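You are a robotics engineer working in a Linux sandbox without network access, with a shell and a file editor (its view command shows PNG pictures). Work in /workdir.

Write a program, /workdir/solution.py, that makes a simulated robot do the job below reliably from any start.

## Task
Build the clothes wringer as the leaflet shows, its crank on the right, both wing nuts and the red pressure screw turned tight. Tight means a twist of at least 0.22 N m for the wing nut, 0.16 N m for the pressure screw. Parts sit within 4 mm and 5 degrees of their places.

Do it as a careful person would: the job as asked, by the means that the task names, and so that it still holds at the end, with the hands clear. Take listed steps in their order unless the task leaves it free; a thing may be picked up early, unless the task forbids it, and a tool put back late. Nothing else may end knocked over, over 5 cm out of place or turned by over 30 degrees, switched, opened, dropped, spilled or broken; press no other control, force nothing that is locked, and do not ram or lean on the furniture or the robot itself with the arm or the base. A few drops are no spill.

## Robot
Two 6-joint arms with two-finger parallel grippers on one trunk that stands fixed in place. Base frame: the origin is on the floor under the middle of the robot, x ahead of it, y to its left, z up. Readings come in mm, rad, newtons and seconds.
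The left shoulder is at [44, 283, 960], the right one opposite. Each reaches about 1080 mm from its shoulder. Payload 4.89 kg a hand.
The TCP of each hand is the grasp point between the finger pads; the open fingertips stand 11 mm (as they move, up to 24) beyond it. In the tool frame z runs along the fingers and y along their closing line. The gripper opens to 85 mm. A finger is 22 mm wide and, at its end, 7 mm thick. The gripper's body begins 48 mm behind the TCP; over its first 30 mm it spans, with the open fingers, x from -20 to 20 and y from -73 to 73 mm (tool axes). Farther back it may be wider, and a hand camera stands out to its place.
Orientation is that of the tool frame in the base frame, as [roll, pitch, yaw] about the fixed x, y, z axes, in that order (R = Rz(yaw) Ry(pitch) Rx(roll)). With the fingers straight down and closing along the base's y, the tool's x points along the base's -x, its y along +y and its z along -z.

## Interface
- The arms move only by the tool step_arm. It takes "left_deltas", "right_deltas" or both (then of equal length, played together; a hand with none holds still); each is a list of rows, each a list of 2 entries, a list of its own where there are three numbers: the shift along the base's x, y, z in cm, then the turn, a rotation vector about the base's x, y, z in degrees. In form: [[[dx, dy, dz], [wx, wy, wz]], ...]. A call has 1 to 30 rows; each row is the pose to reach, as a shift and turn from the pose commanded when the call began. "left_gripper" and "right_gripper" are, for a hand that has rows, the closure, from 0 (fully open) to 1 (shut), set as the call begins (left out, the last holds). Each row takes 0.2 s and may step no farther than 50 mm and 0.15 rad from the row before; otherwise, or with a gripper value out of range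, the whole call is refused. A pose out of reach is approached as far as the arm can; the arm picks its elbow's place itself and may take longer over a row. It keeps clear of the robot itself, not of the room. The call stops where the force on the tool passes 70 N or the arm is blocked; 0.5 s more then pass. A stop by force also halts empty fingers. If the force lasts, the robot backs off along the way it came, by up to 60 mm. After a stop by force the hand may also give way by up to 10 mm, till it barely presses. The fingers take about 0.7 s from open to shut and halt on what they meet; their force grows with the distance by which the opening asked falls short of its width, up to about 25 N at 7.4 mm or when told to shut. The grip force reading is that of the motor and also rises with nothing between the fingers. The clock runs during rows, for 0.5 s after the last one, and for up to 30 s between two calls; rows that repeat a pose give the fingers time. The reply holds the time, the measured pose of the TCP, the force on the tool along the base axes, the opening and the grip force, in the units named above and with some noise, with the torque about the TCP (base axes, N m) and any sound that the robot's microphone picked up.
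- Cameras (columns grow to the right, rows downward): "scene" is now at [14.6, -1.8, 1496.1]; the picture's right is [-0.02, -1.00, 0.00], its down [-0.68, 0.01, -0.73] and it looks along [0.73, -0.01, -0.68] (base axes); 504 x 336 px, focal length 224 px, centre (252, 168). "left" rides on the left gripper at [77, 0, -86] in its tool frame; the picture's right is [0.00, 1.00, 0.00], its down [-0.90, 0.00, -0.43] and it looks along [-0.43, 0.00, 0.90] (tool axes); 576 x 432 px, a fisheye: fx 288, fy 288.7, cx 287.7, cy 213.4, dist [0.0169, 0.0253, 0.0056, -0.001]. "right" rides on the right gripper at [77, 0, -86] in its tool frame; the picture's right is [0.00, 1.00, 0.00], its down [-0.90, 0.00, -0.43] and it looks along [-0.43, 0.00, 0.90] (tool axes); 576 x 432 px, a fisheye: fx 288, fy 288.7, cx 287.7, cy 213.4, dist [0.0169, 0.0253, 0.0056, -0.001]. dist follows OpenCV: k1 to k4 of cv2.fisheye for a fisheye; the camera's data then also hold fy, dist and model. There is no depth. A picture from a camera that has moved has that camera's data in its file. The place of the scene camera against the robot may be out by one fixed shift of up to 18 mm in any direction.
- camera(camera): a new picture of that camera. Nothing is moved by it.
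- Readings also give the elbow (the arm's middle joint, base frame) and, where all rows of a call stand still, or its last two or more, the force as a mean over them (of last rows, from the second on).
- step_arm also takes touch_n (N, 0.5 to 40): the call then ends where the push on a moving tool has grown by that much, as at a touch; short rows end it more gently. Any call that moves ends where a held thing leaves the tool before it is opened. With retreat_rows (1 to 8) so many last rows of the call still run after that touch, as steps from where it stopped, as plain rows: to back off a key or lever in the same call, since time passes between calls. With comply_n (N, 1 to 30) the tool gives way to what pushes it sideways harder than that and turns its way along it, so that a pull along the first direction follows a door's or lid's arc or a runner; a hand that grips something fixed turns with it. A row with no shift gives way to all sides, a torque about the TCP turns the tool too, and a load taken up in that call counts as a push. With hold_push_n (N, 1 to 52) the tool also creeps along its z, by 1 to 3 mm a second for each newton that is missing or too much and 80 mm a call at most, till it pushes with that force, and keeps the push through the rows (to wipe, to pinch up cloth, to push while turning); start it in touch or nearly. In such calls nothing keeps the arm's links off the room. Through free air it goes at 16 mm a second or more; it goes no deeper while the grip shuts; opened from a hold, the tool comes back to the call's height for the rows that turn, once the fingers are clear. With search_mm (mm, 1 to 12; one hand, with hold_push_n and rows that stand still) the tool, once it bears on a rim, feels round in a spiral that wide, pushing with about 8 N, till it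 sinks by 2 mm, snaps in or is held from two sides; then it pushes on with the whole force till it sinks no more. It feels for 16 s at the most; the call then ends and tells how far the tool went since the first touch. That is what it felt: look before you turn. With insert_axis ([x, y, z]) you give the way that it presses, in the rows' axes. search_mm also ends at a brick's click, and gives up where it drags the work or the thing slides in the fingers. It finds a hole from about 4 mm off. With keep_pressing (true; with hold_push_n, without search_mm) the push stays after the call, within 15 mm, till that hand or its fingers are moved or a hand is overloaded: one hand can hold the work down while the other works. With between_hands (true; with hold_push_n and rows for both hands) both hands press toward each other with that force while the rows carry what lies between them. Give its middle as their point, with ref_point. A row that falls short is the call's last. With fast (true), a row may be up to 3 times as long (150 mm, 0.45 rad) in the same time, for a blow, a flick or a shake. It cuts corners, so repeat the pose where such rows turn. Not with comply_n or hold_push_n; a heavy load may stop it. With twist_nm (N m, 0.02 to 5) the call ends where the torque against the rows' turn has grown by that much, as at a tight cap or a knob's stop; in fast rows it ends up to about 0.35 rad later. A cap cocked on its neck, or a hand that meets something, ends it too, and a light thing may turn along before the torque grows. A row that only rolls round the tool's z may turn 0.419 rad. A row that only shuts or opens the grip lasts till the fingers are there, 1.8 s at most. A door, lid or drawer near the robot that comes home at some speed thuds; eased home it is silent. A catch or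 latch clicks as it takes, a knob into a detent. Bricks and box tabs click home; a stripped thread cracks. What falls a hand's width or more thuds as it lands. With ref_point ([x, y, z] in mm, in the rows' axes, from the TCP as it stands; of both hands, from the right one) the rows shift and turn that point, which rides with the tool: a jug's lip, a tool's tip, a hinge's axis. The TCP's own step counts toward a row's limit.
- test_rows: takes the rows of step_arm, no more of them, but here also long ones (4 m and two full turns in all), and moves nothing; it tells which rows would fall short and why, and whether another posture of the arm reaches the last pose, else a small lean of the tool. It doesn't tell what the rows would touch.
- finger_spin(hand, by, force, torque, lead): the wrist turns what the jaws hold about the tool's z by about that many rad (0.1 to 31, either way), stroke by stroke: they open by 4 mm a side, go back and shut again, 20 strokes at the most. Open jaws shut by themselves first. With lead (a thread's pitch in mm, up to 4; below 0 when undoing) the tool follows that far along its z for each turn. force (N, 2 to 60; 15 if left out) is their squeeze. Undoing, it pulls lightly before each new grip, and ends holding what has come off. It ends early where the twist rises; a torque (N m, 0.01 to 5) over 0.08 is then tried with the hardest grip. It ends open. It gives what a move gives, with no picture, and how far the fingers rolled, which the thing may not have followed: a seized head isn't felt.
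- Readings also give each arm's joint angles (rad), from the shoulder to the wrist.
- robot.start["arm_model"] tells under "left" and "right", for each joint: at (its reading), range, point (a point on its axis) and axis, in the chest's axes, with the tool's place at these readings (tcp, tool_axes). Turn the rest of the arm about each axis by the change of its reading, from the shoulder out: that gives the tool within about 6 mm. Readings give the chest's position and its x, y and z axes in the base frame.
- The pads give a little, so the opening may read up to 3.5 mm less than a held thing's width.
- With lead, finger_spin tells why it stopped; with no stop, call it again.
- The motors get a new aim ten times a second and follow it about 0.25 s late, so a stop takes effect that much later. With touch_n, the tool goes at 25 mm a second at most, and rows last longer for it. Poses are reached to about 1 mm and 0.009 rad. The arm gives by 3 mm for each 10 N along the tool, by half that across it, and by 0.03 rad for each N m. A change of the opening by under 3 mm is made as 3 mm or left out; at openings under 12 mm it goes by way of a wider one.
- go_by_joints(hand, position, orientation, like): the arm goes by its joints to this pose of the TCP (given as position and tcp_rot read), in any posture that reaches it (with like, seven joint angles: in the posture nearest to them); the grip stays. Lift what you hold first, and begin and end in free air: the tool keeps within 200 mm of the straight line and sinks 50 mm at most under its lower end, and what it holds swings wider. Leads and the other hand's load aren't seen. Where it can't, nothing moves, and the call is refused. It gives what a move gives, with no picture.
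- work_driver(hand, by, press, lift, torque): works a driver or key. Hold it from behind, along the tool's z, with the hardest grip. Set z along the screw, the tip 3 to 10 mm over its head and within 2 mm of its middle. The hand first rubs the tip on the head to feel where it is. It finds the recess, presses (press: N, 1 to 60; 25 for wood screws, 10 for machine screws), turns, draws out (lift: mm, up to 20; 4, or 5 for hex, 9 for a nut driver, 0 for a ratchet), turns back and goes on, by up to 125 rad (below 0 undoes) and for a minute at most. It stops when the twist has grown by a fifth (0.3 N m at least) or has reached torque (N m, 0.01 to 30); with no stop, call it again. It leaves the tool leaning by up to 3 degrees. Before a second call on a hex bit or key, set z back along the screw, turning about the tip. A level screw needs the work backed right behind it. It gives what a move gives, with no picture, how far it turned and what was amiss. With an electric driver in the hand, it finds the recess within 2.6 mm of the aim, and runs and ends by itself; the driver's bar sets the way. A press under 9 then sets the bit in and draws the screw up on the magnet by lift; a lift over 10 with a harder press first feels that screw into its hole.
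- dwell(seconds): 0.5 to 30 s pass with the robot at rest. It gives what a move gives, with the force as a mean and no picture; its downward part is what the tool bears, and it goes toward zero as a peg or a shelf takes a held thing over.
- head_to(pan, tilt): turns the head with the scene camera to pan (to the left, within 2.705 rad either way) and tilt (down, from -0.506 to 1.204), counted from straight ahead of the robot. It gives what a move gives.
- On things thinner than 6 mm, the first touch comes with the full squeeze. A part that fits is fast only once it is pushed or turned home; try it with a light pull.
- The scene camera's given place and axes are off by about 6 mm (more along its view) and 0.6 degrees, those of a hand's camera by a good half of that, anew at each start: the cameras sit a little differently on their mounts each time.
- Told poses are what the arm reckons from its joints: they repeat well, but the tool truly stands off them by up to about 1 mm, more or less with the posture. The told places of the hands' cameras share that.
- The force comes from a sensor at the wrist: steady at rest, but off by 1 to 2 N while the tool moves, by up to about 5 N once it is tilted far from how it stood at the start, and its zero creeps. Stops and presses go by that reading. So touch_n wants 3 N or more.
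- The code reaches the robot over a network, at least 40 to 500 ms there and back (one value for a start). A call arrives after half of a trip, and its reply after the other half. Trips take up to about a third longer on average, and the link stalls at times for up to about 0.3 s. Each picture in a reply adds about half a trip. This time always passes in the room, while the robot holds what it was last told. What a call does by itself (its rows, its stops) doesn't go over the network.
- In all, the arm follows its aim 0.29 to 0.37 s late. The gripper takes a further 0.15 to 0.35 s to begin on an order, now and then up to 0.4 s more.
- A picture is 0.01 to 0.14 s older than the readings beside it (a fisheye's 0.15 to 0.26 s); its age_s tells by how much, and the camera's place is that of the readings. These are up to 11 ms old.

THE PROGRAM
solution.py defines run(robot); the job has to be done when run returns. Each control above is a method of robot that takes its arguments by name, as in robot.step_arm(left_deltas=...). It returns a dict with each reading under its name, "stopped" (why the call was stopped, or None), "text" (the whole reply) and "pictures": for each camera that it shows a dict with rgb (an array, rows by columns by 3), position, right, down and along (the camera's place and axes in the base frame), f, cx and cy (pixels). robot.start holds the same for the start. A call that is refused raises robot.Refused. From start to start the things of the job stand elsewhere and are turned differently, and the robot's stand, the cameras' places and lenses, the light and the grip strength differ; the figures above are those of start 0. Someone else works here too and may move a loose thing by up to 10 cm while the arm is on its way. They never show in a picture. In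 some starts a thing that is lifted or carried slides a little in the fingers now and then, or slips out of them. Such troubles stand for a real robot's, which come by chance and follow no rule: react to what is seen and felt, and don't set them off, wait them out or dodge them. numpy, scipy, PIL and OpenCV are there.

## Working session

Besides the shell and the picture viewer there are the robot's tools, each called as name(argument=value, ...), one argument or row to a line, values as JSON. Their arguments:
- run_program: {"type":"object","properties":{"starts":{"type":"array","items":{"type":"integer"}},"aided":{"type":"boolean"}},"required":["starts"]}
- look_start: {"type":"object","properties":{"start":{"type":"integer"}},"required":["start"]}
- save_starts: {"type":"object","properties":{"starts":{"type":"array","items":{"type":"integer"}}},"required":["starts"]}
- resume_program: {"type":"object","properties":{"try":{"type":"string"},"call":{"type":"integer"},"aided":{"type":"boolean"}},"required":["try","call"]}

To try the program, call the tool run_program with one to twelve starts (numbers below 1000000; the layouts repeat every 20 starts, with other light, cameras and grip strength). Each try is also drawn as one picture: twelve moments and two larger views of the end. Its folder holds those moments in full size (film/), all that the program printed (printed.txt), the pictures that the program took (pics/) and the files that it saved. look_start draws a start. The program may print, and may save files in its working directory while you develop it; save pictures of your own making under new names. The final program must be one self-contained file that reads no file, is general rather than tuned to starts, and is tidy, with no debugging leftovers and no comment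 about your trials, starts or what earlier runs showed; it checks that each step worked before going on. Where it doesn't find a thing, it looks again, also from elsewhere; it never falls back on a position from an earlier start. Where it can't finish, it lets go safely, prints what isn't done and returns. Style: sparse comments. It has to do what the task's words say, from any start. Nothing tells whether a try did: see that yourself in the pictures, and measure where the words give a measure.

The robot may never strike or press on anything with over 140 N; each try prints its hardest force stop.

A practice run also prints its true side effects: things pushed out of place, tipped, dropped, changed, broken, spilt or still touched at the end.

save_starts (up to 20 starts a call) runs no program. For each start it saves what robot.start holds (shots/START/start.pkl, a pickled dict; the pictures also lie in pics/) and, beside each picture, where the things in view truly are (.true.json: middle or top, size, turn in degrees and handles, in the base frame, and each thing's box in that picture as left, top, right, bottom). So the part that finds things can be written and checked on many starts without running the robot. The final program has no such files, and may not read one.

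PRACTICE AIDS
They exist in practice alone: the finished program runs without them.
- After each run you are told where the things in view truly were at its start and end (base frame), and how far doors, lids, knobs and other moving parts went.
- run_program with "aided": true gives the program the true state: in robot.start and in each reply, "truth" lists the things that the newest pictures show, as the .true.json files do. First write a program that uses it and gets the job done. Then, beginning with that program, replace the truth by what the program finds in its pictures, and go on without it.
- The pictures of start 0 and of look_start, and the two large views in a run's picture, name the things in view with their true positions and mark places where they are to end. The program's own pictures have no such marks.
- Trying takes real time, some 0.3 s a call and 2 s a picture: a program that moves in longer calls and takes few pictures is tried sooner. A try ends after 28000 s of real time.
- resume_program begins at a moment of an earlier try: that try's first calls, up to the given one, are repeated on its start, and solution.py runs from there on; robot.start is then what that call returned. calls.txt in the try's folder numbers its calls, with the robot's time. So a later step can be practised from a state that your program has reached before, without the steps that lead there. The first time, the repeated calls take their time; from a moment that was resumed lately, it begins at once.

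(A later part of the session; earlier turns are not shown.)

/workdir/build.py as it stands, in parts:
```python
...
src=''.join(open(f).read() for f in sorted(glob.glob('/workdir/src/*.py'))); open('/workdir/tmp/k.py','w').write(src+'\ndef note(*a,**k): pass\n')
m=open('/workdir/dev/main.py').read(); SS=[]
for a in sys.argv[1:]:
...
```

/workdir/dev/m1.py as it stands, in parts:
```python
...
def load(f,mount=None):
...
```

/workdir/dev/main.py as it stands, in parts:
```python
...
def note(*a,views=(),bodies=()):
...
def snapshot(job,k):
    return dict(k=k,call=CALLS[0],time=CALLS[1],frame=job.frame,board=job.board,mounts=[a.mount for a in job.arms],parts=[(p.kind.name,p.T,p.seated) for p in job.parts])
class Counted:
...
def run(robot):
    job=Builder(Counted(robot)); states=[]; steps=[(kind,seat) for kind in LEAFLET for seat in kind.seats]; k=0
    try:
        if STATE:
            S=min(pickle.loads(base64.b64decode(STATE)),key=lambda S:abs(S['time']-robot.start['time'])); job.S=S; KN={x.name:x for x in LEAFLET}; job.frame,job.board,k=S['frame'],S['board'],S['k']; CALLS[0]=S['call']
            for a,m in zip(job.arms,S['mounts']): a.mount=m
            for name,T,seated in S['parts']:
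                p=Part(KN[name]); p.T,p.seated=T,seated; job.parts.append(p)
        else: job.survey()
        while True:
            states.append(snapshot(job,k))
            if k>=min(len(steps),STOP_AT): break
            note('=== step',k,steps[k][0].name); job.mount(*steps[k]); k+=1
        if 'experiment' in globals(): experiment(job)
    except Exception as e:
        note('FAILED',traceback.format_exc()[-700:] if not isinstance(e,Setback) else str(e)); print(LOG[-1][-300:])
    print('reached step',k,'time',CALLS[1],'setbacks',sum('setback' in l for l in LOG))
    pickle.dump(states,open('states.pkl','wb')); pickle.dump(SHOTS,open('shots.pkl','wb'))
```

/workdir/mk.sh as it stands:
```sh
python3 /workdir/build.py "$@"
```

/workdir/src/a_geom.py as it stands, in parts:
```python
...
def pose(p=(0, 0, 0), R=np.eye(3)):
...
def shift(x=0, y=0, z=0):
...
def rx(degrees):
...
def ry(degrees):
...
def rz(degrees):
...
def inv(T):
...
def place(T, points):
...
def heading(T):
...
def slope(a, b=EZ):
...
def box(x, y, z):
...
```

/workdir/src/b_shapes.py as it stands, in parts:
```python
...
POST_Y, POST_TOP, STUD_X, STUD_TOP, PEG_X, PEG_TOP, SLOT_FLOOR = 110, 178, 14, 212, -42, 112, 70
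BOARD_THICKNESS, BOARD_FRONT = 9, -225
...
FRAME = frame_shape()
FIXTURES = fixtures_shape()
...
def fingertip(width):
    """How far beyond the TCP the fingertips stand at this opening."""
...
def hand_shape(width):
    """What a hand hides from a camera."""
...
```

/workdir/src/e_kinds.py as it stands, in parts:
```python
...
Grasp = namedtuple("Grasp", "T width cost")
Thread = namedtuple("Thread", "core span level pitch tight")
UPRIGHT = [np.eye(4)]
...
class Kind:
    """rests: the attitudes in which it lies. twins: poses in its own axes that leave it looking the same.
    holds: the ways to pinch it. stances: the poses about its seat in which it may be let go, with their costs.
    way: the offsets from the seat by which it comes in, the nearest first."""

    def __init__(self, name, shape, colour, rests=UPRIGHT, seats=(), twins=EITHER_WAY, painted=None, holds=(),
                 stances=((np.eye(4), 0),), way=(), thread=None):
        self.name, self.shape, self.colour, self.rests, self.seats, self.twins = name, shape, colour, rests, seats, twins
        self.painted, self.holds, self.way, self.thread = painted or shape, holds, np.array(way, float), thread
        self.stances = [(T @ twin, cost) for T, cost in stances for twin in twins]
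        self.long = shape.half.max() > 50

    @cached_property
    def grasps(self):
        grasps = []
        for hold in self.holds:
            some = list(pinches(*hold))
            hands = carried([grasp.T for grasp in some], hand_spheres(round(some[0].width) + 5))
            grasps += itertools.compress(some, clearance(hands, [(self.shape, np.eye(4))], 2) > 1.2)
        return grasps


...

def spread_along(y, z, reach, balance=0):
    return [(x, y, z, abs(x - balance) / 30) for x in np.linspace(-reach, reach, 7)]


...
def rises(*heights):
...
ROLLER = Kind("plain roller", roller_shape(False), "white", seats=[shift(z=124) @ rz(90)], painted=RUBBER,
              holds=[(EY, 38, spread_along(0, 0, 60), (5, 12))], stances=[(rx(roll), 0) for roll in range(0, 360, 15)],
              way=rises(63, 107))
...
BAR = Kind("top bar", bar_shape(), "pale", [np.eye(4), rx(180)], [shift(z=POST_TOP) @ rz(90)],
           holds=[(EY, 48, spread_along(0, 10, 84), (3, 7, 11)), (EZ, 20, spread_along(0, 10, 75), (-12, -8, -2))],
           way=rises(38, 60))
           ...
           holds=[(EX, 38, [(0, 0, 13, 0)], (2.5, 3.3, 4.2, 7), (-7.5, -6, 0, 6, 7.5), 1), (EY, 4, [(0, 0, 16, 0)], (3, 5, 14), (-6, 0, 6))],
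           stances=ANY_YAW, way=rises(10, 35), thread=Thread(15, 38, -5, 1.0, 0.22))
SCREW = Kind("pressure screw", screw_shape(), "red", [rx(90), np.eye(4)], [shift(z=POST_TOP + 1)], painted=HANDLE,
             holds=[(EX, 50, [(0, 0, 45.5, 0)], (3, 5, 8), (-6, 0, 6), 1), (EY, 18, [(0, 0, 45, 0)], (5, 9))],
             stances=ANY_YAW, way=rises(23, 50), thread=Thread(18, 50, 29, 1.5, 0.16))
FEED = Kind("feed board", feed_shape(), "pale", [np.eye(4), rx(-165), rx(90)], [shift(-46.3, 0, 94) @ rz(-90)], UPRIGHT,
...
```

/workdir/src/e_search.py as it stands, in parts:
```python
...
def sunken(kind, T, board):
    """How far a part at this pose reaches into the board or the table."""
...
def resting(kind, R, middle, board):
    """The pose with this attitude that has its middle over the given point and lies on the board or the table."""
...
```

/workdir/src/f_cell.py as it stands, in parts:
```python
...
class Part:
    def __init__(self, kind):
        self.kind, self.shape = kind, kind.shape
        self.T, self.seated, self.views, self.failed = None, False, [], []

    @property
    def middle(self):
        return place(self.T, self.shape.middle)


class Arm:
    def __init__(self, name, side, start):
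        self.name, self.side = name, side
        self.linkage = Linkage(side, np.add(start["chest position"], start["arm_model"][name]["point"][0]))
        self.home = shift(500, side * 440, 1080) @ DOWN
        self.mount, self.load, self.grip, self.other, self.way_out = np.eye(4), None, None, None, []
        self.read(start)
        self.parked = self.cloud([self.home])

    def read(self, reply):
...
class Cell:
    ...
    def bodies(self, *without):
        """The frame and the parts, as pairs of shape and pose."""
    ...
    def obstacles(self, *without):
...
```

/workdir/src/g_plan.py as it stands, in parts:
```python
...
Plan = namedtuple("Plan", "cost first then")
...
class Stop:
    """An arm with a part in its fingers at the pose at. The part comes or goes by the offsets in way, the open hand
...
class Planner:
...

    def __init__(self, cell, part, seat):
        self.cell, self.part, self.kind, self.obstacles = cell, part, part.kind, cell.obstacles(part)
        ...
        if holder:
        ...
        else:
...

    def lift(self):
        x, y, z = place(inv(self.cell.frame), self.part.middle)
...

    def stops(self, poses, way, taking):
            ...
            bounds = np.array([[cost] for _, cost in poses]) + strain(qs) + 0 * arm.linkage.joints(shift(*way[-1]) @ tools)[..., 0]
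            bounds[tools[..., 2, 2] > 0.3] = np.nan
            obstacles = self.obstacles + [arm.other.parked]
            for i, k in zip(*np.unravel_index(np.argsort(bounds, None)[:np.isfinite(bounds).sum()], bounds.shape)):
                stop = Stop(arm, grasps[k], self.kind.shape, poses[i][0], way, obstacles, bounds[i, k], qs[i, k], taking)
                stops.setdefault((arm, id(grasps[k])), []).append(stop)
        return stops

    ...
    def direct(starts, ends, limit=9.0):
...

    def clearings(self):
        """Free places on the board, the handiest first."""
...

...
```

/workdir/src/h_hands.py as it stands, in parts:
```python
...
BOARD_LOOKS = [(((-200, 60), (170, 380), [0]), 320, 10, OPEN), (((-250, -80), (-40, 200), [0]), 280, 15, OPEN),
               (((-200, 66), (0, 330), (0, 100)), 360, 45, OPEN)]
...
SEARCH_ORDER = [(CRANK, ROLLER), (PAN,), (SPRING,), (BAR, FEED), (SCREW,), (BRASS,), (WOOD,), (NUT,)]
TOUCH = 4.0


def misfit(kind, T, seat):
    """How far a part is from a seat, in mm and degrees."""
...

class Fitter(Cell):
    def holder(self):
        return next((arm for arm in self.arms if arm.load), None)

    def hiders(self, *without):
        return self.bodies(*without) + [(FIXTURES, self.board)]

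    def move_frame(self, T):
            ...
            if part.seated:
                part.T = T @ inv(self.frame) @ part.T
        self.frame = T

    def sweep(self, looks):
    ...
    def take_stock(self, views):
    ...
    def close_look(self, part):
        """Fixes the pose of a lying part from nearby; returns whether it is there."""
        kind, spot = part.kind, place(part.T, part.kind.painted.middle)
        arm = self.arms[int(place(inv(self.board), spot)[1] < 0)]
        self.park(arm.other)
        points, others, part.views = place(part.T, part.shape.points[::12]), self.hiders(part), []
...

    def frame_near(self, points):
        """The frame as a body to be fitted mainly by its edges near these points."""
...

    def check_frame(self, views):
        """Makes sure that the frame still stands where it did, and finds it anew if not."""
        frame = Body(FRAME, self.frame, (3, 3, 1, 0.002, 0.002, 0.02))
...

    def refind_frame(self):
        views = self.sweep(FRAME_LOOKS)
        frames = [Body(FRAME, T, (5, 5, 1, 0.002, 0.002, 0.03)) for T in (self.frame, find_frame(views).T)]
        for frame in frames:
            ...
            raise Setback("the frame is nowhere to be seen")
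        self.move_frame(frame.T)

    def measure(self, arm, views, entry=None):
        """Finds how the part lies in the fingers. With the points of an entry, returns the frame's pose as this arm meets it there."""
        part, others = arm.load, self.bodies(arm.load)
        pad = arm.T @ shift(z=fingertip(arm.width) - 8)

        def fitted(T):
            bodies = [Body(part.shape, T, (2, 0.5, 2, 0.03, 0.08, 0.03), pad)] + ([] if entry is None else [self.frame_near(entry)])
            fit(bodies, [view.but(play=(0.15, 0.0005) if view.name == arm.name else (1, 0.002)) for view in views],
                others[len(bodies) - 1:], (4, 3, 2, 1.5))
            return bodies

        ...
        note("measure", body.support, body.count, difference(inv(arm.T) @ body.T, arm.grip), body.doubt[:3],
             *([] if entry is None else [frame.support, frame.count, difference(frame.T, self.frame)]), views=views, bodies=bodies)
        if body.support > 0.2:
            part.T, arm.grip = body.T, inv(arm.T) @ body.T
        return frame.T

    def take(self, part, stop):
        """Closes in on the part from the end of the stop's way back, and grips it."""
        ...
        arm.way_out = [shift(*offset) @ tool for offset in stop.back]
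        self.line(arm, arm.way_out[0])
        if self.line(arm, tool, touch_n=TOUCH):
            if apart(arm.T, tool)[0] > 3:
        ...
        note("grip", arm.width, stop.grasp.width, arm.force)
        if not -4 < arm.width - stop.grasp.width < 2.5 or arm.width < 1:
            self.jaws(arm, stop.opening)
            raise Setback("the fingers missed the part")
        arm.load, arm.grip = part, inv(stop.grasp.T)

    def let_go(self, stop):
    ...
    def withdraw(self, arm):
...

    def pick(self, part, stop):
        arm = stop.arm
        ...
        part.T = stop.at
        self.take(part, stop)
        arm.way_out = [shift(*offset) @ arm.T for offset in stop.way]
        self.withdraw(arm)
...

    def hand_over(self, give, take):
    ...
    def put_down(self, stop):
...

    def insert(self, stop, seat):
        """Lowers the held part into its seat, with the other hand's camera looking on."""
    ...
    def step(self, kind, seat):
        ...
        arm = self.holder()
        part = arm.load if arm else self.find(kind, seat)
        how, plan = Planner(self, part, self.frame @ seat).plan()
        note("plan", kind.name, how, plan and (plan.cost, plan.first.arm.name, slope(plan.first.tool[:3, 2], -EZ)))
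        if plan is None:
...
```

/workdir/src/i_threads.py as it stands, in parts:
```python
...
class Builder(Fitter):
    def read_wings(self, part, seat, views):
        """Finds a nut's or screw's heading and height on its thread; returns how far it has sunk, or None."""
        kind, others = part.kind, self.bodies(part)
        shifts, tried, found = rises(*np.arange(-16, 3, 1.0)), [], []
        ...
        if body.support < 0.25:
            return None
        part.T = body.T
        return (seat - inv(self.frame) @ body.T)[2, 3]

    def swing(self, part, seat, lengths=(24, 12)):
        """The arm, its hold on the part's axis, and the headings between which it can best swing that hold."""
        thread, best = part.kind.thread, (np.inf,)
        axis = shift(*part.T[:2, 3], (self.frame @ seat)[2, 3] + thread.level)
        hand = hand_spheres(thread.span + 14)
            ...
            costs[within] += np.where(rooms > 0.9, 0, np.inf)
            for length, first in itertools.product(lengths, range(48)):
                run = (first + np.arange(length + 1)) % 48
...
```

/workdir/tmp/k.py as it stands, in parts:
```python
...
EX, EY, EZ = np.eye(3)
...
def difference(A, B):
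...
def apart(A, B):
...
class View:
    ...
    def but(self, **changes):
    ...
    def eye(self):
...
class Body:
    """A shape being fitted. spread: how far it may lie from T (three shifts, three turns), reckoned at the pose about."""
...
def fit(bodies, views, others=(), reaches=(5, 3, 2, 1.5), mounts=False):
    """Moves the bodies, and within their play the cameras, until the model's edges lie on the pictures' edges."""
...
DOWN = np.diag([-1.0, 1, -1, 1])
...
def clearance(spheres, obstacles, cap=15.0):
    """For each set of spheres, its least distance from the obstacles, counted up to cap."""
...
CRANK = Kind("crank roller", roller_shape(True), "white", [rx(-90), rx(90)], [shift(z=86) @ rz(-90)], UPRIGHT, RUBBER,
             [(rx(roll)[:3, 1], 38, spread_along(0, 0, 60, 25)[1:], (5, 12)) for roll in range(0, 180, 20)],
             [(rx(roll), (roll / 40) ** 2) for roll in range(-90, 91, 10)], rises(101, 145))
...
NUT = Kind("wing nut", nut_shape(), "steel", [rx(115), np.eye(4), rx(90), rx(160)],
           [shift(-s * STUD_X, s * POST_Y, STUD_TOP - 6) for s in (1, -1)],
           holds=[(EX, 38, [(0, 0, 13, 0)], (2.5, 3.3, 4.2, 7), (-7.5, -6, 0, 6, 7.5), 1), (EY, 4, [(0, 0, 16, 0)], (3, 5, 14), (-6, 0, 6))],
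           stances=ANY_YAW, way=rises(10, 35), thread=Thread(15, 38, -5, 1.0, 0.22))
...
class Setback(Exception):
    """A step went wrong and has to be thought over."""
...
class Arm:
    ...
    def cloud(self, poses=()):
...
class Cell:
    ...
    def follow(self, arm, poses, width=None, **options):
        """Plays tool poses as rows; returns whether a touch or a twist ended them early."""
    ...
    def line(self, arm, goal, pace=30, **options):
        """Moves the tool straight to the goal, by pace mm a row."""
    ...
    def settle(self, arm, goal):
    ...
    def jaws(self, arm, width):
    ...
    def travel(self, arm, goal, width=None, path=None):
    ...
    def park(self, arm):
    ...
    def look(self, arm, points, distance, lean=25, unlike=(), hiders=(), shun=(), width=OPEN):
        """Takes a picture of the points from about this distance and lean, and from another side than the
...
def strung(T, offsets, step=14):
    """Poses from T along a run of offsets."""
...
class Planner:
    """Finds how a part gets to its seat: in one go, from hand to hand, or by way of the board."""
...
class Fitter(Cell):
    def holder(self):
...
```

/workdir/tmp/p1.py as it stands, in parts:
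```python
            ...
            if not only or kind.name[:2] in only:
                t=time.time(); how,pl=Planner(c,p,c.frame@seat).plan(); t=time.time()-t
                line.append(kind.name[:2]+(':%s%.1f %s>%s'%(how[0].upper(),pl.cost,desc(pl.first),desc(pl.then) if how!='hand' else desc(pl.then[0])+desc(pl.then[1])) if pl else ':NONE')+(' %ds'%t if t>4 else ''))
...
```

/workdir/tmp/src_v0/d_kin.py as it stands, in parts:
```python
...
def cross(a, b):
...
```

```bash
cd /workdir; cp -r src tmp/src_ctx5; python3 - <<'E'
import re
def sub(f,a,b,n=1):
    s=open(f).read(); assert s.count(a)>=1,(f,a); assert n!=1 or s.count(a)==1,(f,a,s.count(a)); open(f,'w').write(s.replace(a,b))
def between(f,a,b,new):
    s=open(f).read(); i=s.index(a); j=s.index(b,i) if b else len(s); open(f,'w').write(s[:i]+new+s[j:])
open('tmp/ed.py','w').write('''def sub(f,a,b,n=1):
    f='/workdir/src/'+f if '/' not in f else f
    s=open(f).read(); assert s.count(a)>=1,(f,a); assert n!=1 or s.count(a)==1,(f,a,s.count(a)); open(f,'w').write(s.replace(a,b))
def between(f,a,b,new):
    f='/workdir/src/'+f if '/' not in f else f
    s=open(f).read(); i=s.index(a); j=s.index(b,i) if b else len(s); open(f,'w').write(s[:i]+new+s[j:])
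''')
K='src/e_kinds.py'
sub(K,'"core span level pitch tight"','"core span level pitch tight travel"')
sub(K,'Thread(15, 38, -5, 1.0, 0.22)','Thread(15, 38, -5, 1.0, 0.22, 5.5)')
sub(K,'thread=Thread(18, 50, 29, 1.5, 0.16))','thread=Thread(18, 50, 29, 1.5, 0.16, 6), base=BAR)')
sub(K,'way=(), thread=None):','way=(), thread=None, base=None):')
sub(K,'the nearest first."""','the nearest first. base: the part that holds its seat."""')
sub(K,'        self.long = shape.half.max() > 50\n','        self.long, self.base = shape.half.max() > 50, base\n')
sub(K,'def spread_along(','''def snatches(shape, T):
    """Rough grasps from above, on whatever of a lying part comes between the pads."""
    points = place(T, shape.points)
    for yaw, lean, aside, height in itertools.product(range(0, 360, 15), (0, -25, 25), range(-16, 17, 4), (1.5, 4, 7, 11)):
        middle = place(shift(*points.mean(0)) @ rz(yaw), (aside, 0, 0))
        tips = shift(*middle[:2], points[:, 2].min() + height + abs(lean) / 10) @ rz(yaw) @ ry(lean) @ DOWN
        between = place(inv(tips), points)
        between = between[(np.abs(between[:, 0]) < 10.5) & (between[:, 2] < -1)]
        if len(between) < 20:
            continue
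        low, high = between[:, 1].min(), between[:, 1].max()
        a, b = (between[np.abs(between[:, 1] - y) < 0.8][:, ::2] for y in (low, high))
        skew = np.linalg.norm(np.max([a.min(0) - b.max(0), b.min(0) - a.max(0), [0, 0]], 0)) / (high - low + 0.1)
        bite = min(np.minimum(11 - np.abs(side[:, 0]), -side[:, 1]).max() for side in (a, b))
        if 3 < high - low < 62 and skew < 0.25 and bite > 1.5:
            tool = tips @ shift(0, (low + high) / 2, -fingertip(high - low))
            yield Grasp(inv(T) @ tool, high - low, 8 * skew + 6 / bite + abs(lean) / 50)


def spread_along(''')

P='src/g_plan.py'
between(P,'    def __init__(self, cell, part, seat):','    def lift(self):','''    def __init__(self, cell, part):
        self.cell, self.part, self.kind, self.obstacles = cell, part, part.kind, cell.obstacles(part)
        self.holder = next((arm for arm in cell.arms if arm.load is part), None)
        self.grasps = {arm: list(part.kind.grasps) for arm in cell.arms}
        self.ends = {}
        if self.holder:
            held = Grasp(inv(self.holder.grip), self.holder.width, 0)
            stop = Stop(self.holder, held, part.shape, part.T, None, [], 0, self.holder.q, True)
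            self.grasps[self.holder].append(held)
            stop.cost, self.starts = 0, {(self.holder, id(held)): [stop]}
        else:
            rolls = range(0, 360, 15) if self.kind is ROLLER else [0]
            self.starts = self.stops([(part.T @ rx(roll), 0) for roll in rolls], self.lift(), True)

''')
sub(P,'''            bounds[tools[..., 2, 2] > 0.3] = np.nan
''','''            bounds[tools[..., 2, 2] > 0.3] = np.nan
            for miss in self.part.misses:
                near = np.linalg.norm(tools[..., :3, 3] - miss[:3, 3], axis=-1) < 15
                bounds += 1.5 * near * (tools[..., :3, 2] @ miss[:3, 2] > 0.97) * (np.abs(tools[..., :3, 1] @ miss[:3, 1]) > 0.9)
''')
between(P,'    def clearings(self):',None,'''    def clearings(self, rests):
        """Poses on free places of the board for these attitudes and all headings, the handiest places first."""
        board, step = self.cell.board, 6
        xs, ys = np.arange(-240, 121, step), np.arange(-402, 403, step)
        grid = box(xs, ys, [5])
        spots, solid = place(board, grid), [(FIXTURES, board)] + self.cell.bodies(self.part)
        inland = np.min([grid[:, 0] - BOARD_FRONT, 105 - grid[:, 0], 390 - np.abs(grid[:, 1])], 0)
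        room = np.minimum(clearance(np.c_[spots, np.zeros(len(spots))][:, None], solid, 45), 10 + 2 * inland)
        for rest, rank, yaw in itertools.product(rests, range(3), range(0, 360, 30)):
            R = rz(heading(board) + yaw) @ pose(R=rest[:3, :3])
            outline = place(rz(yaw) @ pose(R=rest[:3, :3]), self.kind.shape.points - self.kind.painted.middle)
            cells = np.round(outline[:, :2] / step).astype(int)
            reach = np.abs(cells).max()
            kernel = np.zeros((2 * reach + 1,) * 2, np.uint8)
            kernel[tuple((cells + reach).T)] = 1
            free = cv2.erode(np.float32(room).reshape(len(xs), -1), kernel).ravel()
            costs = np.where(free > 10, -free / 12 + np.abs(spots[:, 1]) / 200 + spots[:, 0] / 150, np.inf)
            for _ in range(rank):
                costs[np.linalg.norm(spots - spots[costs.argmin()], axis=1) < 70] = np.inf
            if costs.min() < np.inf:
                yield resting(self.kind, R, spots[costs.argmin()], board)

    def by_board(self, limit):
        """The plan's second entry is the stop that puts the part down."""
        best, count = None, 0
        rests = sorted(self.kind.rests[:1 if self.kind.long or self.kind is SCREW else 4], key=lambda rest: slope(rest[2, :3]))
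        rests = [rest @ twin for rest in rests for twin in (self.kind.twins if slope(rest[2, :3]) > 1 else UPRIGHT)]
        for at in self.clearings(rests):
            stops = self.stops([(at, 0)], rises(55), True)
            first = self.direct(self.starts, stops, limit)
            onward = first and self.direct(stops, self.ends, limit - first.cost)
            cost = first.cost + (onward.cost if onward else 9 + slope(at[:3, 2]) / 45) if first else np.inf
            if cost < limit:
                best, limit = Plan(cost, first.first, first.then), cost - 0.3
            count += best is not None
            if count > 14 and limit < 9:
                break
        return best

    def aside(self):
        """Only takes the part to a free place, in the attitude that it has and if need be with a rough grasp."""
        if self.holder:
            self.grasps = {self.holder: self.grasps[self.holder][-1:]}
        else:
            self.grasps = dict.fromkeys(self.cell.arms, self.kind.grasps + list(snatches(self.kind.shape, self.part.T)))
            self.starts = self.stops([(self.part.T, 0)], self.lift(), True)
        best = None
        for at in self.clearings([rz(-heading(self.part.T)) @ self.part.T]):
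            stops = self.stops([(shift(z=z) @ at, z / 8) for z in (0, 4, 9, 18)], rises(55), False)
            best = self.direct(self.starts, stops, best.cost - 0.3 if best else 16) or best
        return best

    def plan(self, seat, regrip=False):
        """Returns the name of the best way and its plan."""
        stances = [(self.cell.frame @ seat @ T, cost) for T, cost in self.kind.stances]
        self.ends = self.stops(stances, self.kind.way @ self.cell.frame[:3, :3].T, False)
        how, best = "seat", None if regrip else self.direct(self.starts, self.ends)
        ways = [("hand", self.by_handover)] * self.kind.long + [("board", self.by_board)]
        for name, way in ways:
            limit = best.cost - 3 if best else 16
            better = limit > 2 and way(limit)
            if better:
                how, best = name, better
            if best:
                return how, best
        return "aside", self.aside()
''')
C='src/f_cell.py'
between(C,'        self.T, self.seated, self.views','    @property','''        self.T, self.seat, self.views, self.misses = None, None, [], []

    @property
    def seated(self):
        return self.seat is not None

''')
sub(C,'self.other, self.way_out = np.eye(4), None, None, None, []','self.other, self.way_out = np.eye(4), None, None, None, []\n        self.jams = 0')
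E
grep -n "long" src/e_kinds.py; sed -n '/^def heading/,/^def box/p' src/a_geom.py; grep -E "turn|shut" runs/019_start15/log.txt | head -4; grep -E "frame |measure" runs/018_start15/log.txt | cut -c1-170 | head -12
```

```text
24:        self.long, self.base = shape.half.max() > 50, base
65:def spread_along(y, z, reach, balance=0):
86:           holds=[(EY, 57.5, spread_along(0, 14.5, 66), (4.5, 6.5, 9))], stances=rocked(26.5, (0, -8, 8, -15, 15), (0, 3)),
91:             [(rx(roll)[:3, 1], 38, spread_along(0, 0, 60, 25)[1:], (5, 12)) for roll in range(0, 180, 20)],
94:              holds=[(EY, 38, spread_along(0, 0, 60), (5, 12))], stances=[(rx(roll), 0) for roll in range(0, 360, 15)],
103:           holds=[(EY, 48, spread_along(0, 10, 84), (3, 7, 11)), (EZ, 20, spread_along(0, 10, 75), (-12, -8, -2))],
113:            holds=[(EY, 45.4, spread_along(-0.3, 4.4, 84), (2.5, 5, 8)), (EY, 10.5, spread_along(-17.7, 15, 93), (2, 4.5), (0,), 0.5),
114:                   (unit((0, 10.5, 20.4)), 23, spread_along(-17.7, 10.2, 75), (5, 9), (0,), 0.5)],
def heading(T):
    return np.degrees(np.arctan2(T[1, 0], T[0, 0]))


def slope(a, b=EZ):
    return np.degrees(np.arccos(np.clip(unit(a) @ unit(b), -1, 1)))


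def box(x, y, z):
701 1402s shut (-0.1 -0.1 0.5 0.1 0.0 0.2) (0.7 -0.4 -0.2) 0.00 49.9
702 1404s turn (-0.1 -0.2 0.4 0.1 -0.0 -0.1) (0.0 -0.1 2.0) 0.02 49.9
706 1410s shut (0.3 0.9 0.2 0.1 0.2 -0.2) (-0.3 -0.3 -0.4) -0.01 17.7
707 1414s turn (0.1 -0.8 -0.2 -0.0 0.0 -0.1) (-0.2 -0.2 -0.6) 0.01 17.7
625 1265s measure 0.56 135.56 (-1.1 -0.0 1.6 0.5 0.0 -0.1) (0.2 0.2 1.0) #1
629 1277s frame 0.67 189.77 (0.3 0.0 -0.1 0.0 0.0 0.0)
629 1277s measure 0.54 265.24 (0.9 -0.4 0.3 0.5 -0.4 0.5) (0.5 0.3 0.4) 0.51 41.62 (0.5 -0.3 -0.1 0.0 0.0 -0.0) #2
635 1288s measure 0.47 416.04 (0.6 0.0 -0.6 -0.5 0.2 -0.1) (0.4 0.3 0.4) 0.52 53.70 (0.7 -0.3 -0.7 -0.0 0.0 -0.0) #3
706 1504s   reply step_arm stopped in row 7 (left hand): the torque grew by the amount asked; the commanded pose is now the measured one ()
729 1546s frame anew 0.55 (-0.5 0.9 0.1 0.0 -0.1 -0.1)
743 1579s measure 0.59 146.70 (0.5 -0.4 -0.5 -0.2 -1.4 -0.4) (0.2 0.5 0.7) #8
747 1589s frame 0.58 718.76 (0.6 -0.3 0.2 0.0 -0.1 0.1)
747 1589s measure 0.50 276.82 (0.4 -0.6 0.5 1.0 0.8 0.5) (0.3 0.3 0.5) 0.50 41.81 (0.5 0.1 -0.0 0.0 0.0 0.0) #9
753 1598s measure 0.48 407.58 (-0.5 0.0 0.2 0.3 0.0 0.3) (0.3 0.3 0.4) 0.49 50.53 (0.4 0.6 0.2 -0.0 0.0 0.0) #10
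819 1762s   reply step_arm stopped in row 12 (right hand): the torque grew by the amount asked; the commanded pose is now the measured one ()
904 1908s frame anew 0.48 (-14.6 -3.1 0.4 0.1 -0.2 7.2)
```

```bash
cd /workdir; cat > tmp/e1.py <<'E'
exec(open('/workdir/tmp/ed.py').read())
H='h_hands.py'
sub(H,'TOUCH = 4.0\n','TOUCH = 4.0\nGIVE = 5.0  # the newtons that push the tool aside by a millimetre\n')
sub(H,'''class Fitter(Cell):
''','''def sits(kind, T, seat):
    mm, degrees = misfit(kind, T, seat)
    return mm < 3.8 and degrees < 8


class Fitter(Cell):
''')
sub(H,'''        arm = self.arms[int(place(inv(self.board), spot)[1] < 0)]
''','''        arm = self.nearest(spot)
''')
sub(H,'''    def hiders(self''','''    def nearest(self, point):
        return self.arms[int(place(inv(self.board), point)[1] < 0)]

    def hiders(self''')
sub(H,'''                    part.T = T
                    return True
                if score < 0.4:''','''                    part.T = shift(z=np.clip(sunken(kind, T, self.board), 0, 4)) @ T
                    return True
                if score < 0.4:''')
between(H,'    def frame_near(','    def refind_frame(','''    def anchor(self, part):
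        """The shape that holds a part's seat, its pose in the frame's axes, and all the other bodies."""
        for base in self.parts:
            if base.kind is part.kind.base:
                return base.shape, base.seat, self.bodies(part, base)
        return FRAME, np.eye(4), self.bodies(part)[1:]

    def landmark(self, part, points):
        """The part's anchor as a body to be fitted mainly by its edges near these points."""
        shape, at, _ = self.anchor(part)
        away = cdist(place(self.frame @ at, shape.points), points).min(1)
        return Body(shape, self.frame @ at, (1.5, 1.5, 1, 0.002, 0.002, 0.004), weights=0.02 + np.exp(-(away / 55) ** 2))

    def check_frame(self, part, views):
        """Makes sure that the frame still stands where it did, and finds it anew if not."""
        shape, at, others = self.anchor(part)
        body = Body(shape, self.frame @ at, (3, 3, 1, 0.002, 0.002, 0.02))
        fit([body], [view.but(play=(0.7, 0.002)) for view in views], others + [(part.shape, part.T)], (4, 3, 2, 1.5))
        mm, degrees = apart(body.T, body.prior)
        note("frame", body.support, body.count, difference(body.T, body.prior))
        return body.count < 100 or (body.support > 0.38 and mm < 2.5 and degrees < 0.8) or self.refind_frame() < 1.5

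''')
sub(H,'''    def refind_frame(self):
''','''    def refind_frame(self):
        """Returns how far its posts have moved."""
''')
sub(H,'''        self.move_frame(frame.T)
''','''        mm, degrees = apart(frame.T, self.frame)
        self.move_frame(frame.T)
        return mm + POST_Y * np.radians(degrees)
''')
sub(H,'''self.refind_frame() < 1.5
''','''False
''')
sub(H,'''        return body.count < 100 or (body.support > 0.38 and mm < 2.5 and degrees < 0.8) or False
''','''        if body.count > 100 and (body.support < 0.38 or mm > 2.5 or degrees > 0.8):
            return self.refind_frame()
        return 0
''')
sub(H,'"""Makes sure that the frame still stands where it did, and finds it anew if not."""','"""Finds the frame anew if it seems to have moved; returns how far it has."""')
sub(H,'''        part, others = arm.load, self.bodies(arm.load)
        pad =''','''        part = arm.load
        _, at, others = (None, np.eye(4), self.bodies(part)) if entry is None else self.anchor(part)
        pad =''')
sub(H,'[self.frame_near(entry)])','[self.landmark(part, entry)])')
sub(H,'''                others[len(bodies) - 1:], (4, 3, 2, 1.5))''','''                others, (4, 3, 2, 1.5))''')
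sub(H,'difference(frame.T, self.frame)]), views','difference(frame.T, frame.prior)]), views')
sub(H,'''        return frame.T

    def take(self, part, stop):''','''        return frame.T @ inv(at)

    def take(self, part, stop, rough=False):''')
sub(H,'''        self.line(arm, arm.way_out[0])
        if self.line(arm, tool, touch_n=TOUCH):''','''        part.misses.append(tool)
        self.line(arm, arm.way_out[0])
        if self.line(arm, tool, touch_n=TOUCH):''')
sub(H,'''        if not -4 < arm.width - stop.grasp.width < 2.5 or arm.width < 1:''','''        if arm.width < 1.5 or not (rough or -4 < arm.width - stop.grasp.width < 2.5):''')
sub(H,'''        arm.load, arm.grip = part, inv(stop.grasp.T)
''','''        part.misses.pop()
        arm.load, arm.grip, arm.jams = part, inv(stop.grasp.T), 0
''')
sub(H,'''    def pick(self, part, stop):''','''    def pick(self, part, stop, rough=False):''')
sub(H,'''        self.take(part, stop)
        arm.way_out = [shift(*offset) @ arm.T for offset in stop.way]''','''        self.take(part, stop, rough)
        arm.way_out = [shift(*offset) @ arm.T for offset in stop.way]''')
between(H,'    def insert(self',None,'''    def lower(self, arm, depth):
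        """Feels the tool down by this depth, giving way to what pushes it aside."""
        start, zero, stalls = arm.T[:3, 3], arm.force, 0
        for leg in range(16):
            before, push = arm.T[2, 3], (arm.force - zero)[:2]
            left = depth - start[2] + before
            if left < 2.2 or stalls > 1 or np.linalg.norm((arm.T[:3, 3] - start)[:2]) > 3.5:
                return
            aside = shift(*push / GIVE * (np.linalg.norm(push) > 1)) @ arm.T
            drops = np.linspace(0, left if left < 45 else 35, 4)
            stopped = self.follow(arm, [shift(z=-drop) @ aside for drop in (*drops, drops[-1], drops[-1])], touch_n=TOUCH + 2 * (leg > 0))
            stalls = stalls + 1 if stopped and before - arm.T[2, 3] < 0.4 else 0
            note("  leg", stopped, arm.T[:3, 3] - start + depth * EZ, arm.force - zero)

    def insert(self, stop, seat):
        """Lowers the held part into its seat, with the other hand's camera looking on."""
        arm, part, kind = stop.arm, stop.arm.load, stop.arm.load.kind
        frame, stance = self.frame, inv(self.frame) @ stop.at
        entry = place(frame @ shift(*kind.way[0]) @ stance, part.shape.points[::12])
        swept = [arm.cloud([*strung(stop.tool, stop.way, 40), *strung(stop.tool, stop.back, 40)])]

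        def tool_at(offset):
            return frame @ shift(*offset) @ stance @ inv(arm.grip)

        def onlooker(unlike):
            hiders = self.bodies(part) + [(hand_shape(round(arm.width)), tool_at(kind.way[0]))]
            view = self.look(arm.other, entry, 260 if kind.long else 170, 65, unlike, hiders, swept)
            return [view] if view else []

        self.park(arm.other)
        self.travel(arm, tool_at(kind.way[-1]))
        views = [self.view(arm)]
        views += onlooker(views)
        if self.check_frame(part, views) > 2:
            return
        frame = self.measure(arm, views, entry)
        arm.way_out, arm.jams = [tool_at(kind.way[-1])], arm.jams + 1
        self.line(arm, tool_at(kind.way[-1]))
        if self.line(arm, tool_at(kind.way[0]), touch_n=TOUCH):
            raise Setback("the part met something over its seat")
        arm.way_out = [tool_at(offset) for offset in kind.way]
        for attempt, aside in enumerate([(0, 0), (0, 0), (1, 0), (-1, 0), (0, 1), (0, -1)]):
            if attempt < 2:
                views = [self.view(arm), self.view(arm.other)]
                frame = self.measure(arm, views + onlooker(views), entry)
            self.settle(arm, tool_at(kind.way[0] + (*aside, 0)))
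            self.lower(arm, kind.way[0][2] + 1.5)
            height = (inv(frame) @ part.T - stance)[2, 3]
            note("descend", height)
            if height < 2:
                break
            self.line(arm, shift(z=kind.way[0][2] - height) @ arm.T, 15)
        else:
            raise Setback("the part does not go in")
        self.let_go(stop)
        self.confirm(part, seat, [self.view(arm), self.view(arm.other)])

    def confirm(self, part, seat, views):
        """Checks in the pictures that a part sits in its seat."""
        kind, stance = part.kind, inv(self.frame) @ part.T
        guess = min((seat @ T for T, _ in kind.stances if kind.painted is not part.shape or kind is NUT or T[2, 3] == 0),
                    key=lambda T: apart(T, stance)[1] if kind is not CRANK else apart(T, seat)[1])
        body = Body(part.shape, self.frame @ guess, (3, 3, 3, 0.08, 0.08, 0.08))
        mark, (_, at, others) = self.landmark(part, place(body.T, part.shape.points[::12])), self.anchor(part)
        fit([body, mark], [view.but(play=(0.7, 0.002)) for view in views], others, (4, 3, 2, 1.5))
        part.T = mark.prior @ inv(mark.T) @ body.T
        note("confirm", body.support, body.count, misfit(kind, part.T, self.frame @ seat), difference(part.T, self.frame @ guess), views=views, bodies=[body, mark])
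        if body.support > 0.25 and body.count > 15 and sits(kind, part.T, self.frame @ seat):
            part.seat = seat

    def find(self, kind, seat):
        """A loose part of this kind, the handiest for the seat, with its pose fixed."""
        parts = [part for part in self.parts if part.kind is kind and not part.seated]
        for search in range(3):
            known = [part for part in parts if part.T is not None]
            if known:
                part = min(known, key=lambda p: np.linalg.norm(p.middle - place(self.frame, seat[:3, 3])))
                if self.close_look(part):
                    return part
            self.take_stock(self.sweep(BOARD_LOOKS))
        raise Setback(f"the {kind.name} is nowhere to be seen")

    def step(self, kind, seat):
        """Brings a part one move nearer to the seat."""
        arm = self.holder()
        part = arm.load if arm else self.find(kind, seat)
        if not arm and sits(kind, part.T, self.frame @ seat):
            part.seat = seat
            return
        how, plan = Planner(self, part).plan(seat, regrip=bool(arm and arm.jams > 1))
        note("plan", kind.name, how, plan and (plan.cost, plan.first.arm.name, slope(plan.first.tool[:3, 2], -EZ)))
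        if plan is None:
            if arm:
                arm.jams = 0
            raise Setback(f"there is no way to take the {kind.name}")
        if not arm:
            self.pick(part, plan.first, how == "aside")
        if how == "aside" or (arm and how == "board"):
            self.put_down(plan.then)
        elif arm and how == "hand":
            self.hand_over(*plan.then)
        elif arm:
            self.insert(plan.then, seat)

    def recover(self):
        for arm in self.arms:
            if arm.load:
                self.jaws(arm, 0)
                if arm.width < 1.5:
                    note("lost", arm.load.kind.name, place(inv(self.frame), arm.load.middle))
                    arm.load.T, arm.load = None, None
            self.withdraw(arm)
''')
T='i_threads.py'
between(T,'    def read_wings(self','        kind, others','''    def read_wings(self, part, views):
        """Finds a nut's or screw's heading and height on its thread; returns how far it has sunk."""
        seat = part.seat
''')
sub(T,'''            return None
''','''            raise Setback(f"the {kind.name} cannot be made out on its thread")
''')
sub(T,'def swing(self, part, seat, lengths=(24, 12)):','def swing(self, part):')
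sub(T,'(self.frame @ seat)[2, 3] + thread.level','(self.frame @ part.seat)[2, 3] + thread.level')
sub(T,'itertools.product(lengths, range(48))','itertools.product((24, 12), range(48))')
s=open('/workdir/src/'+T).read().rstrip('\n')+'''

    def stroke(self, arm, axis, degrees, thread, wary):
        """Grips, and turns clockwise by these degrees or till it is tight; returns whether it is.
        Side forces are given way to, and tell where the axis really is."""
        zero = arm.T[:3, :3].T @ np.c_[arm.force, arm.torque]

        def felt():
            force, torque = (np.c_[arm.force, arm.torque] - arm.T[:3, :3] @ zero).T
            return force, torque[2] + np.cross(arm.T[:3, 3] - axis[:3, 3], force)[2] / 1000

        self.jaws(arm, 0)
        if not thread.core - 5 < arm.width < thread.span + 3:
            raise Setback("the fingers missed the wings")
        (force, twist), stopped, firm = felt(), False, 0
        note("  shut", arm.width, force, twist)
        axis[:2, 3] += force[:2] / GIVE
        while degrees > 3:
            slow = stopped or twist > 0.08
            leg = 5 if stopped or twist > thread.tight else 30 if slow or wary or np.linalg.norm(force) > 3 else degrees
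            start, angles = arm.T, np.linspace(0, -min(leg, degrees), int(min(leg, degrees) / (3 if slow else 8)) + 2)[1:]
            poses = [shift(*force / GIVE + (thread.pitch + 1) * angle / 360 * EZ) @ axis @ rz(angle) @ inv(axis) @ start for angle in angles]
            stopped = self.follow(arm, poses + poses[-1:] * 2, **({} if leg == 5 else {"twist_nm": 0.08}))
            turned, (force, twist) = -np.degrees(difference(arm.T, start)[5]) % 360, felt()
            turned = min(leg, degrees) if not stopped else turned * (turned < 270)
            if turned > 25 and not stopped:
                axis[:2, 3] += np.clip(0.7 * np.linalg.solve(np.eye(2) - rz(-turned)[:2, :2], force[:2] / GIVE), -1, 1)
            note("  turn", stopped, turned, force, twist, (arm.T - axis)[2, 3], axis[:2, 3])
            firm += (twist > 1.35 * thread.tight) + (twist > 1.75 * thread.tight)
            if firm > 1:
                return True
            degrees, wary = degrees - max(turned, 1), False
        return False

    def tighten(self, part):
        """Turns a nut or the screw home, stroke by stroke."""
        kind, thread = part.kind, part.kind.thread
        arm, axis, hold, top, length = self.swing(part)
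        points, wide, end = place(part.T, part.shape.points[::12]), thread.span + 14, top - length

        def tool_at(angle, rise=0):
            return shift(z=rise) @ axis @ rz(angle) @ hold

        self.park(arm.other)
        self.travel(arm, tool_at(top - length / 2, 45), wide)
        swept = [arm.cloud([tool_at(angle, rise) for angle in np.linspace(end, top, 7) for rise in (0, 45)])]
        views = [self.view(arm)]
        views += filter(None, [self.look(arm.other, points, 170, 65, views, self.bodies(part), swept)])
        self.read_wings(part, views)
        axis[:2, 3], angle = part.T[:2, 3], end + (heading(part.T) - end) % length
        self.travel(arm, tool_at(angle, 45))
        try:
            if self.line(arm, tool_at(angle), touch_n=TOUCH):
                raise Setback("the fingers met something")
            for count in range(int(16 * 360 / length)):
                if self.stroke(arm, axis, angle - end, thread, count < 3):
                    break
                self.jaws(arm, wide)
                self.follow(arm, [tool_at(back) for back in np.arange(end, top + 1, 15)[1:]] + [tool_at(top)] * 3, fast=True)
                angle = top
            else:
                raise Setback(f"the {kind.name} does not get tight")
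        finally:
            self.jaws(arm, wide)
            self.line(arm, shift(z=45) @ arm.T, 15)
        self.refind_frame()
        arm, views = self.nearest(points.mean(0)), []
        self.park(arm.other)
        for lean in (50, 65):
            views += filter(None, [self.look(arm, points, 170, lean, views, self.bodies(part))])
        if self.read_wings(part, views) < thread.travel:
            raise Setback(f"the {kind.name} jams before it is home")

    def mount(self, kind, seat):
        setbacks = 0
        for _ in range(30):
            part = next((part for part in self.parts if part.seat is seat), None)
            try:
                if not part:
                    self.step(kind, seat)
                    continue
                if kind.thread:
                    self.tighten(part)
                return
            except Setback as trouble:
                note("setback", str(trouble))
                setbacks += 1
                if setbacks > 6:
                    break
                self.recover()
        raise Setback(f"the {kind.name} could not be put in")
'''
open('/workdir/src/'+T,'w').write(s)
M='/workdir/dev/main.py'
sub(M,"(p.kind.name,p.T,p.seated)","(p.kind.name,p.T,None if p.seat is None else [s is p.seat for s in p.kind.seats].index(True)+1)")
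sub(M,"p.T,p.seated=T,seated;","p.T=T; p.seat=min(p.kind.seats,key=lambda s:misfit(p.kind,T,job.frame@s)[0]) if seated else None;")
sub('/workdir/tmp/p1.py','Planner(c,p,c.frame@seat).plan()','Planner(c,p).plan(seat)')
E
python3 tmp/e1.py; ./mk.sh; export OMP_NUM_THREADS=1 OPENBLAS_NUM_THREADS=1; cd tmp; (python3 p1.py 2 4 6 10 7 wi pr > a.txt 2>&1 &  python3 p1.py 12 16 18 19 wi pr >b.txt 2>&1; wait; cat a.txt b.txt); cat ../dev/fake.py | cut -c1-220; cat dry.py
```

```text
Traceback (most recent call last):
  File "/workdir/tmp/p1.py", line 18, in <module>
    t=time.time(); how,pl=Planner(c,p).plan(seat); t=time.time()-t
                          ~~~~~~~~~~~~~~~~~^^^^^^
  File "/workdir/tmp/k.py", line 1450, in plan
    ways = [("hand", self.by_handover)] * self.kind.long + [("board", self.by_board)]
           ~~~~~~~~~~~~~~~~~~~~~~~~~~~~~^~~~~~~~~~~~~~~~
TypeError: can't multiply sequence by non-int of type 'numpy.bool'
Traceback (most recent call last):
  File "/workdir/tmp/p1.py", line 18, in <module>
    t=time.time(); how,pl=Planner(c,p).plan(seat); t=time.time()-t
                          ~~~~~~~~~~~~~~~~~^^^^^^
  File "/workdir/tmp/k.py", line 1450, in plan
    ways = [("hand", self.by_handover)] * self.kind.long + [("board", self.by_board)]
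           ~~~~~~~~~~~~~~~~~~~~~~~~~~~~~^~~~~~~~~~~~~~~~
TypeError: can't multiply sequence by non-int of type 'numpy.bool'
import pickle,sys,json,numpy as np
from scipy.spatial.transform import Rotation
sys.path[:0]=['/workdir']
import truth
class Fake:
    """kinematic stand-in for the robot: moves exactly, returns the start pictures"""
    class Refused(Exception): pass
    def __init__(s,n,K):
        s.start=pickle.load(open(f'/workdir/shots/{n}/start.pkl','rb')); s.r=dict(s.start); s.K=K; s.truth=truth.things(n); s.t=0
        s.L={h:K.Linkage(k,np.array([60,420*k,960.])) for h,k in (('left',1),('right',-1))}
    def step_arm(s,**a):
        K=s.K; s.r=r=dict(s.r); r['stopped']=None; r['text']=''
        for h in ('left','right'):
            if h+'_deltas' in a:
                T0=K.pose(r[h+'_position'],Rotation.from_euler('xyz',r[h+'_tcp_rot']).as_matrix()); P=T0
                for d,w in a[h+'_deltas']:
                    T=K.nudged(T0,np.r_[np.array(d)*10,np.radians(w)]); mm,dg=K.apart(T,P); assert mm<=50 and np.radians(dg)<=0.15,(mm,dg); P=T
                    q=s.L[h].joints(T,0.2); assert q is not None,T
                r[h+'_position']=T[:3,3]; r[h+'_tcp_rot']=Rotation.from_matrix(T[:3,:3]).as_euler('xyz'); r[h+'_joint angles']=np.insert(q,2,0)
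                if h+'_gripper' in a: r[h+'_gripper_width']=85.3*(1-a[h+'_gripper'])
                s.t+=0.2*len(a[h+'_deltas'])+0.8
        return r
    def camera(s,camera):
        r=dict(s.r); p=dict(s.start['pictures'][camera]); K=s.K
        T=lambda r:K.pose(r[camera+'_position'],Rotation.from_euler('xyz',r[camera+'_tcp_rot']).as_matrix())
        D=T(r)@K.inv(T(s.start)); p['position']=K.place(D,p['position'])
        for k in ('right','down','along'): p[k]=D[:3,:3]@p[k]
        r['pictures']={camera:p}; r['truth']=s.truth; s.t+=0.3
        return r
import sys,time
sys.path[:0]=['/workdir','/workdir/dev']
import solution as K, fake
for n in map(int,sys.argv[1:]):
    r=fake.Fake(n,K); t=time.time(); K.run(r); print(n,r.t,time.time()-t)
```

```bash
cd /workdir; sed -i 's/self.long, self.base = shape.half.max() > 50, base/self.long, self.base = bool(shape.half.max() > 50), base/' src/e_kinds.py; ./mk.sh; export OMP_NUM_THREADS=1 OPENBLAS_NUM_THREADS=1; cd tmp; (python3 p1.py 2 4 6 10 7 wi pr > a.txt 2>&1 &  python3 p1.py 12 16 18 19 wi pr >b.txt 2>&1; wait; cat a.txt b.txt)
```

```text
2 wi:S2.7 l27>l90 | wi:A1.8 l0>l0 4s | pr:S2.0 l1>l90
4 wi:A2.2 r0>r0 5s | wi:S2.7 r28>r90 | pr:S2.3 r16>r90
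6 wi:A2.1 r0>r0 5s | wi:S2.8 r25>r90 | pr:S1.9 r3>r90
10 wi:S2.9 l7>l90 | wi:A2.5 l0>l0 5s | pr:B5.3 r17>r15
7 wi:S2.9 l25>l90 | wi:S4.7 l85>l75 | pr:A1.1 r0>r0
12 wi:A2.2 l0>l0 | wi:S2.8 l26>l90 | pr:S2.0 l7>l90
16 wi:A1.8 l0>l0 4s | wi:S5.0 r13>r105 | pr:S3.8 l32>l105
18 wi:S3.0 r25>r90 | wi:A1.9 l0>l0 | pr:S2.5 l4>l90
19 wi:S3.7 r53>r60 | wi:A1.9 l0>l0 | pr:S4.8 r14>r75
```

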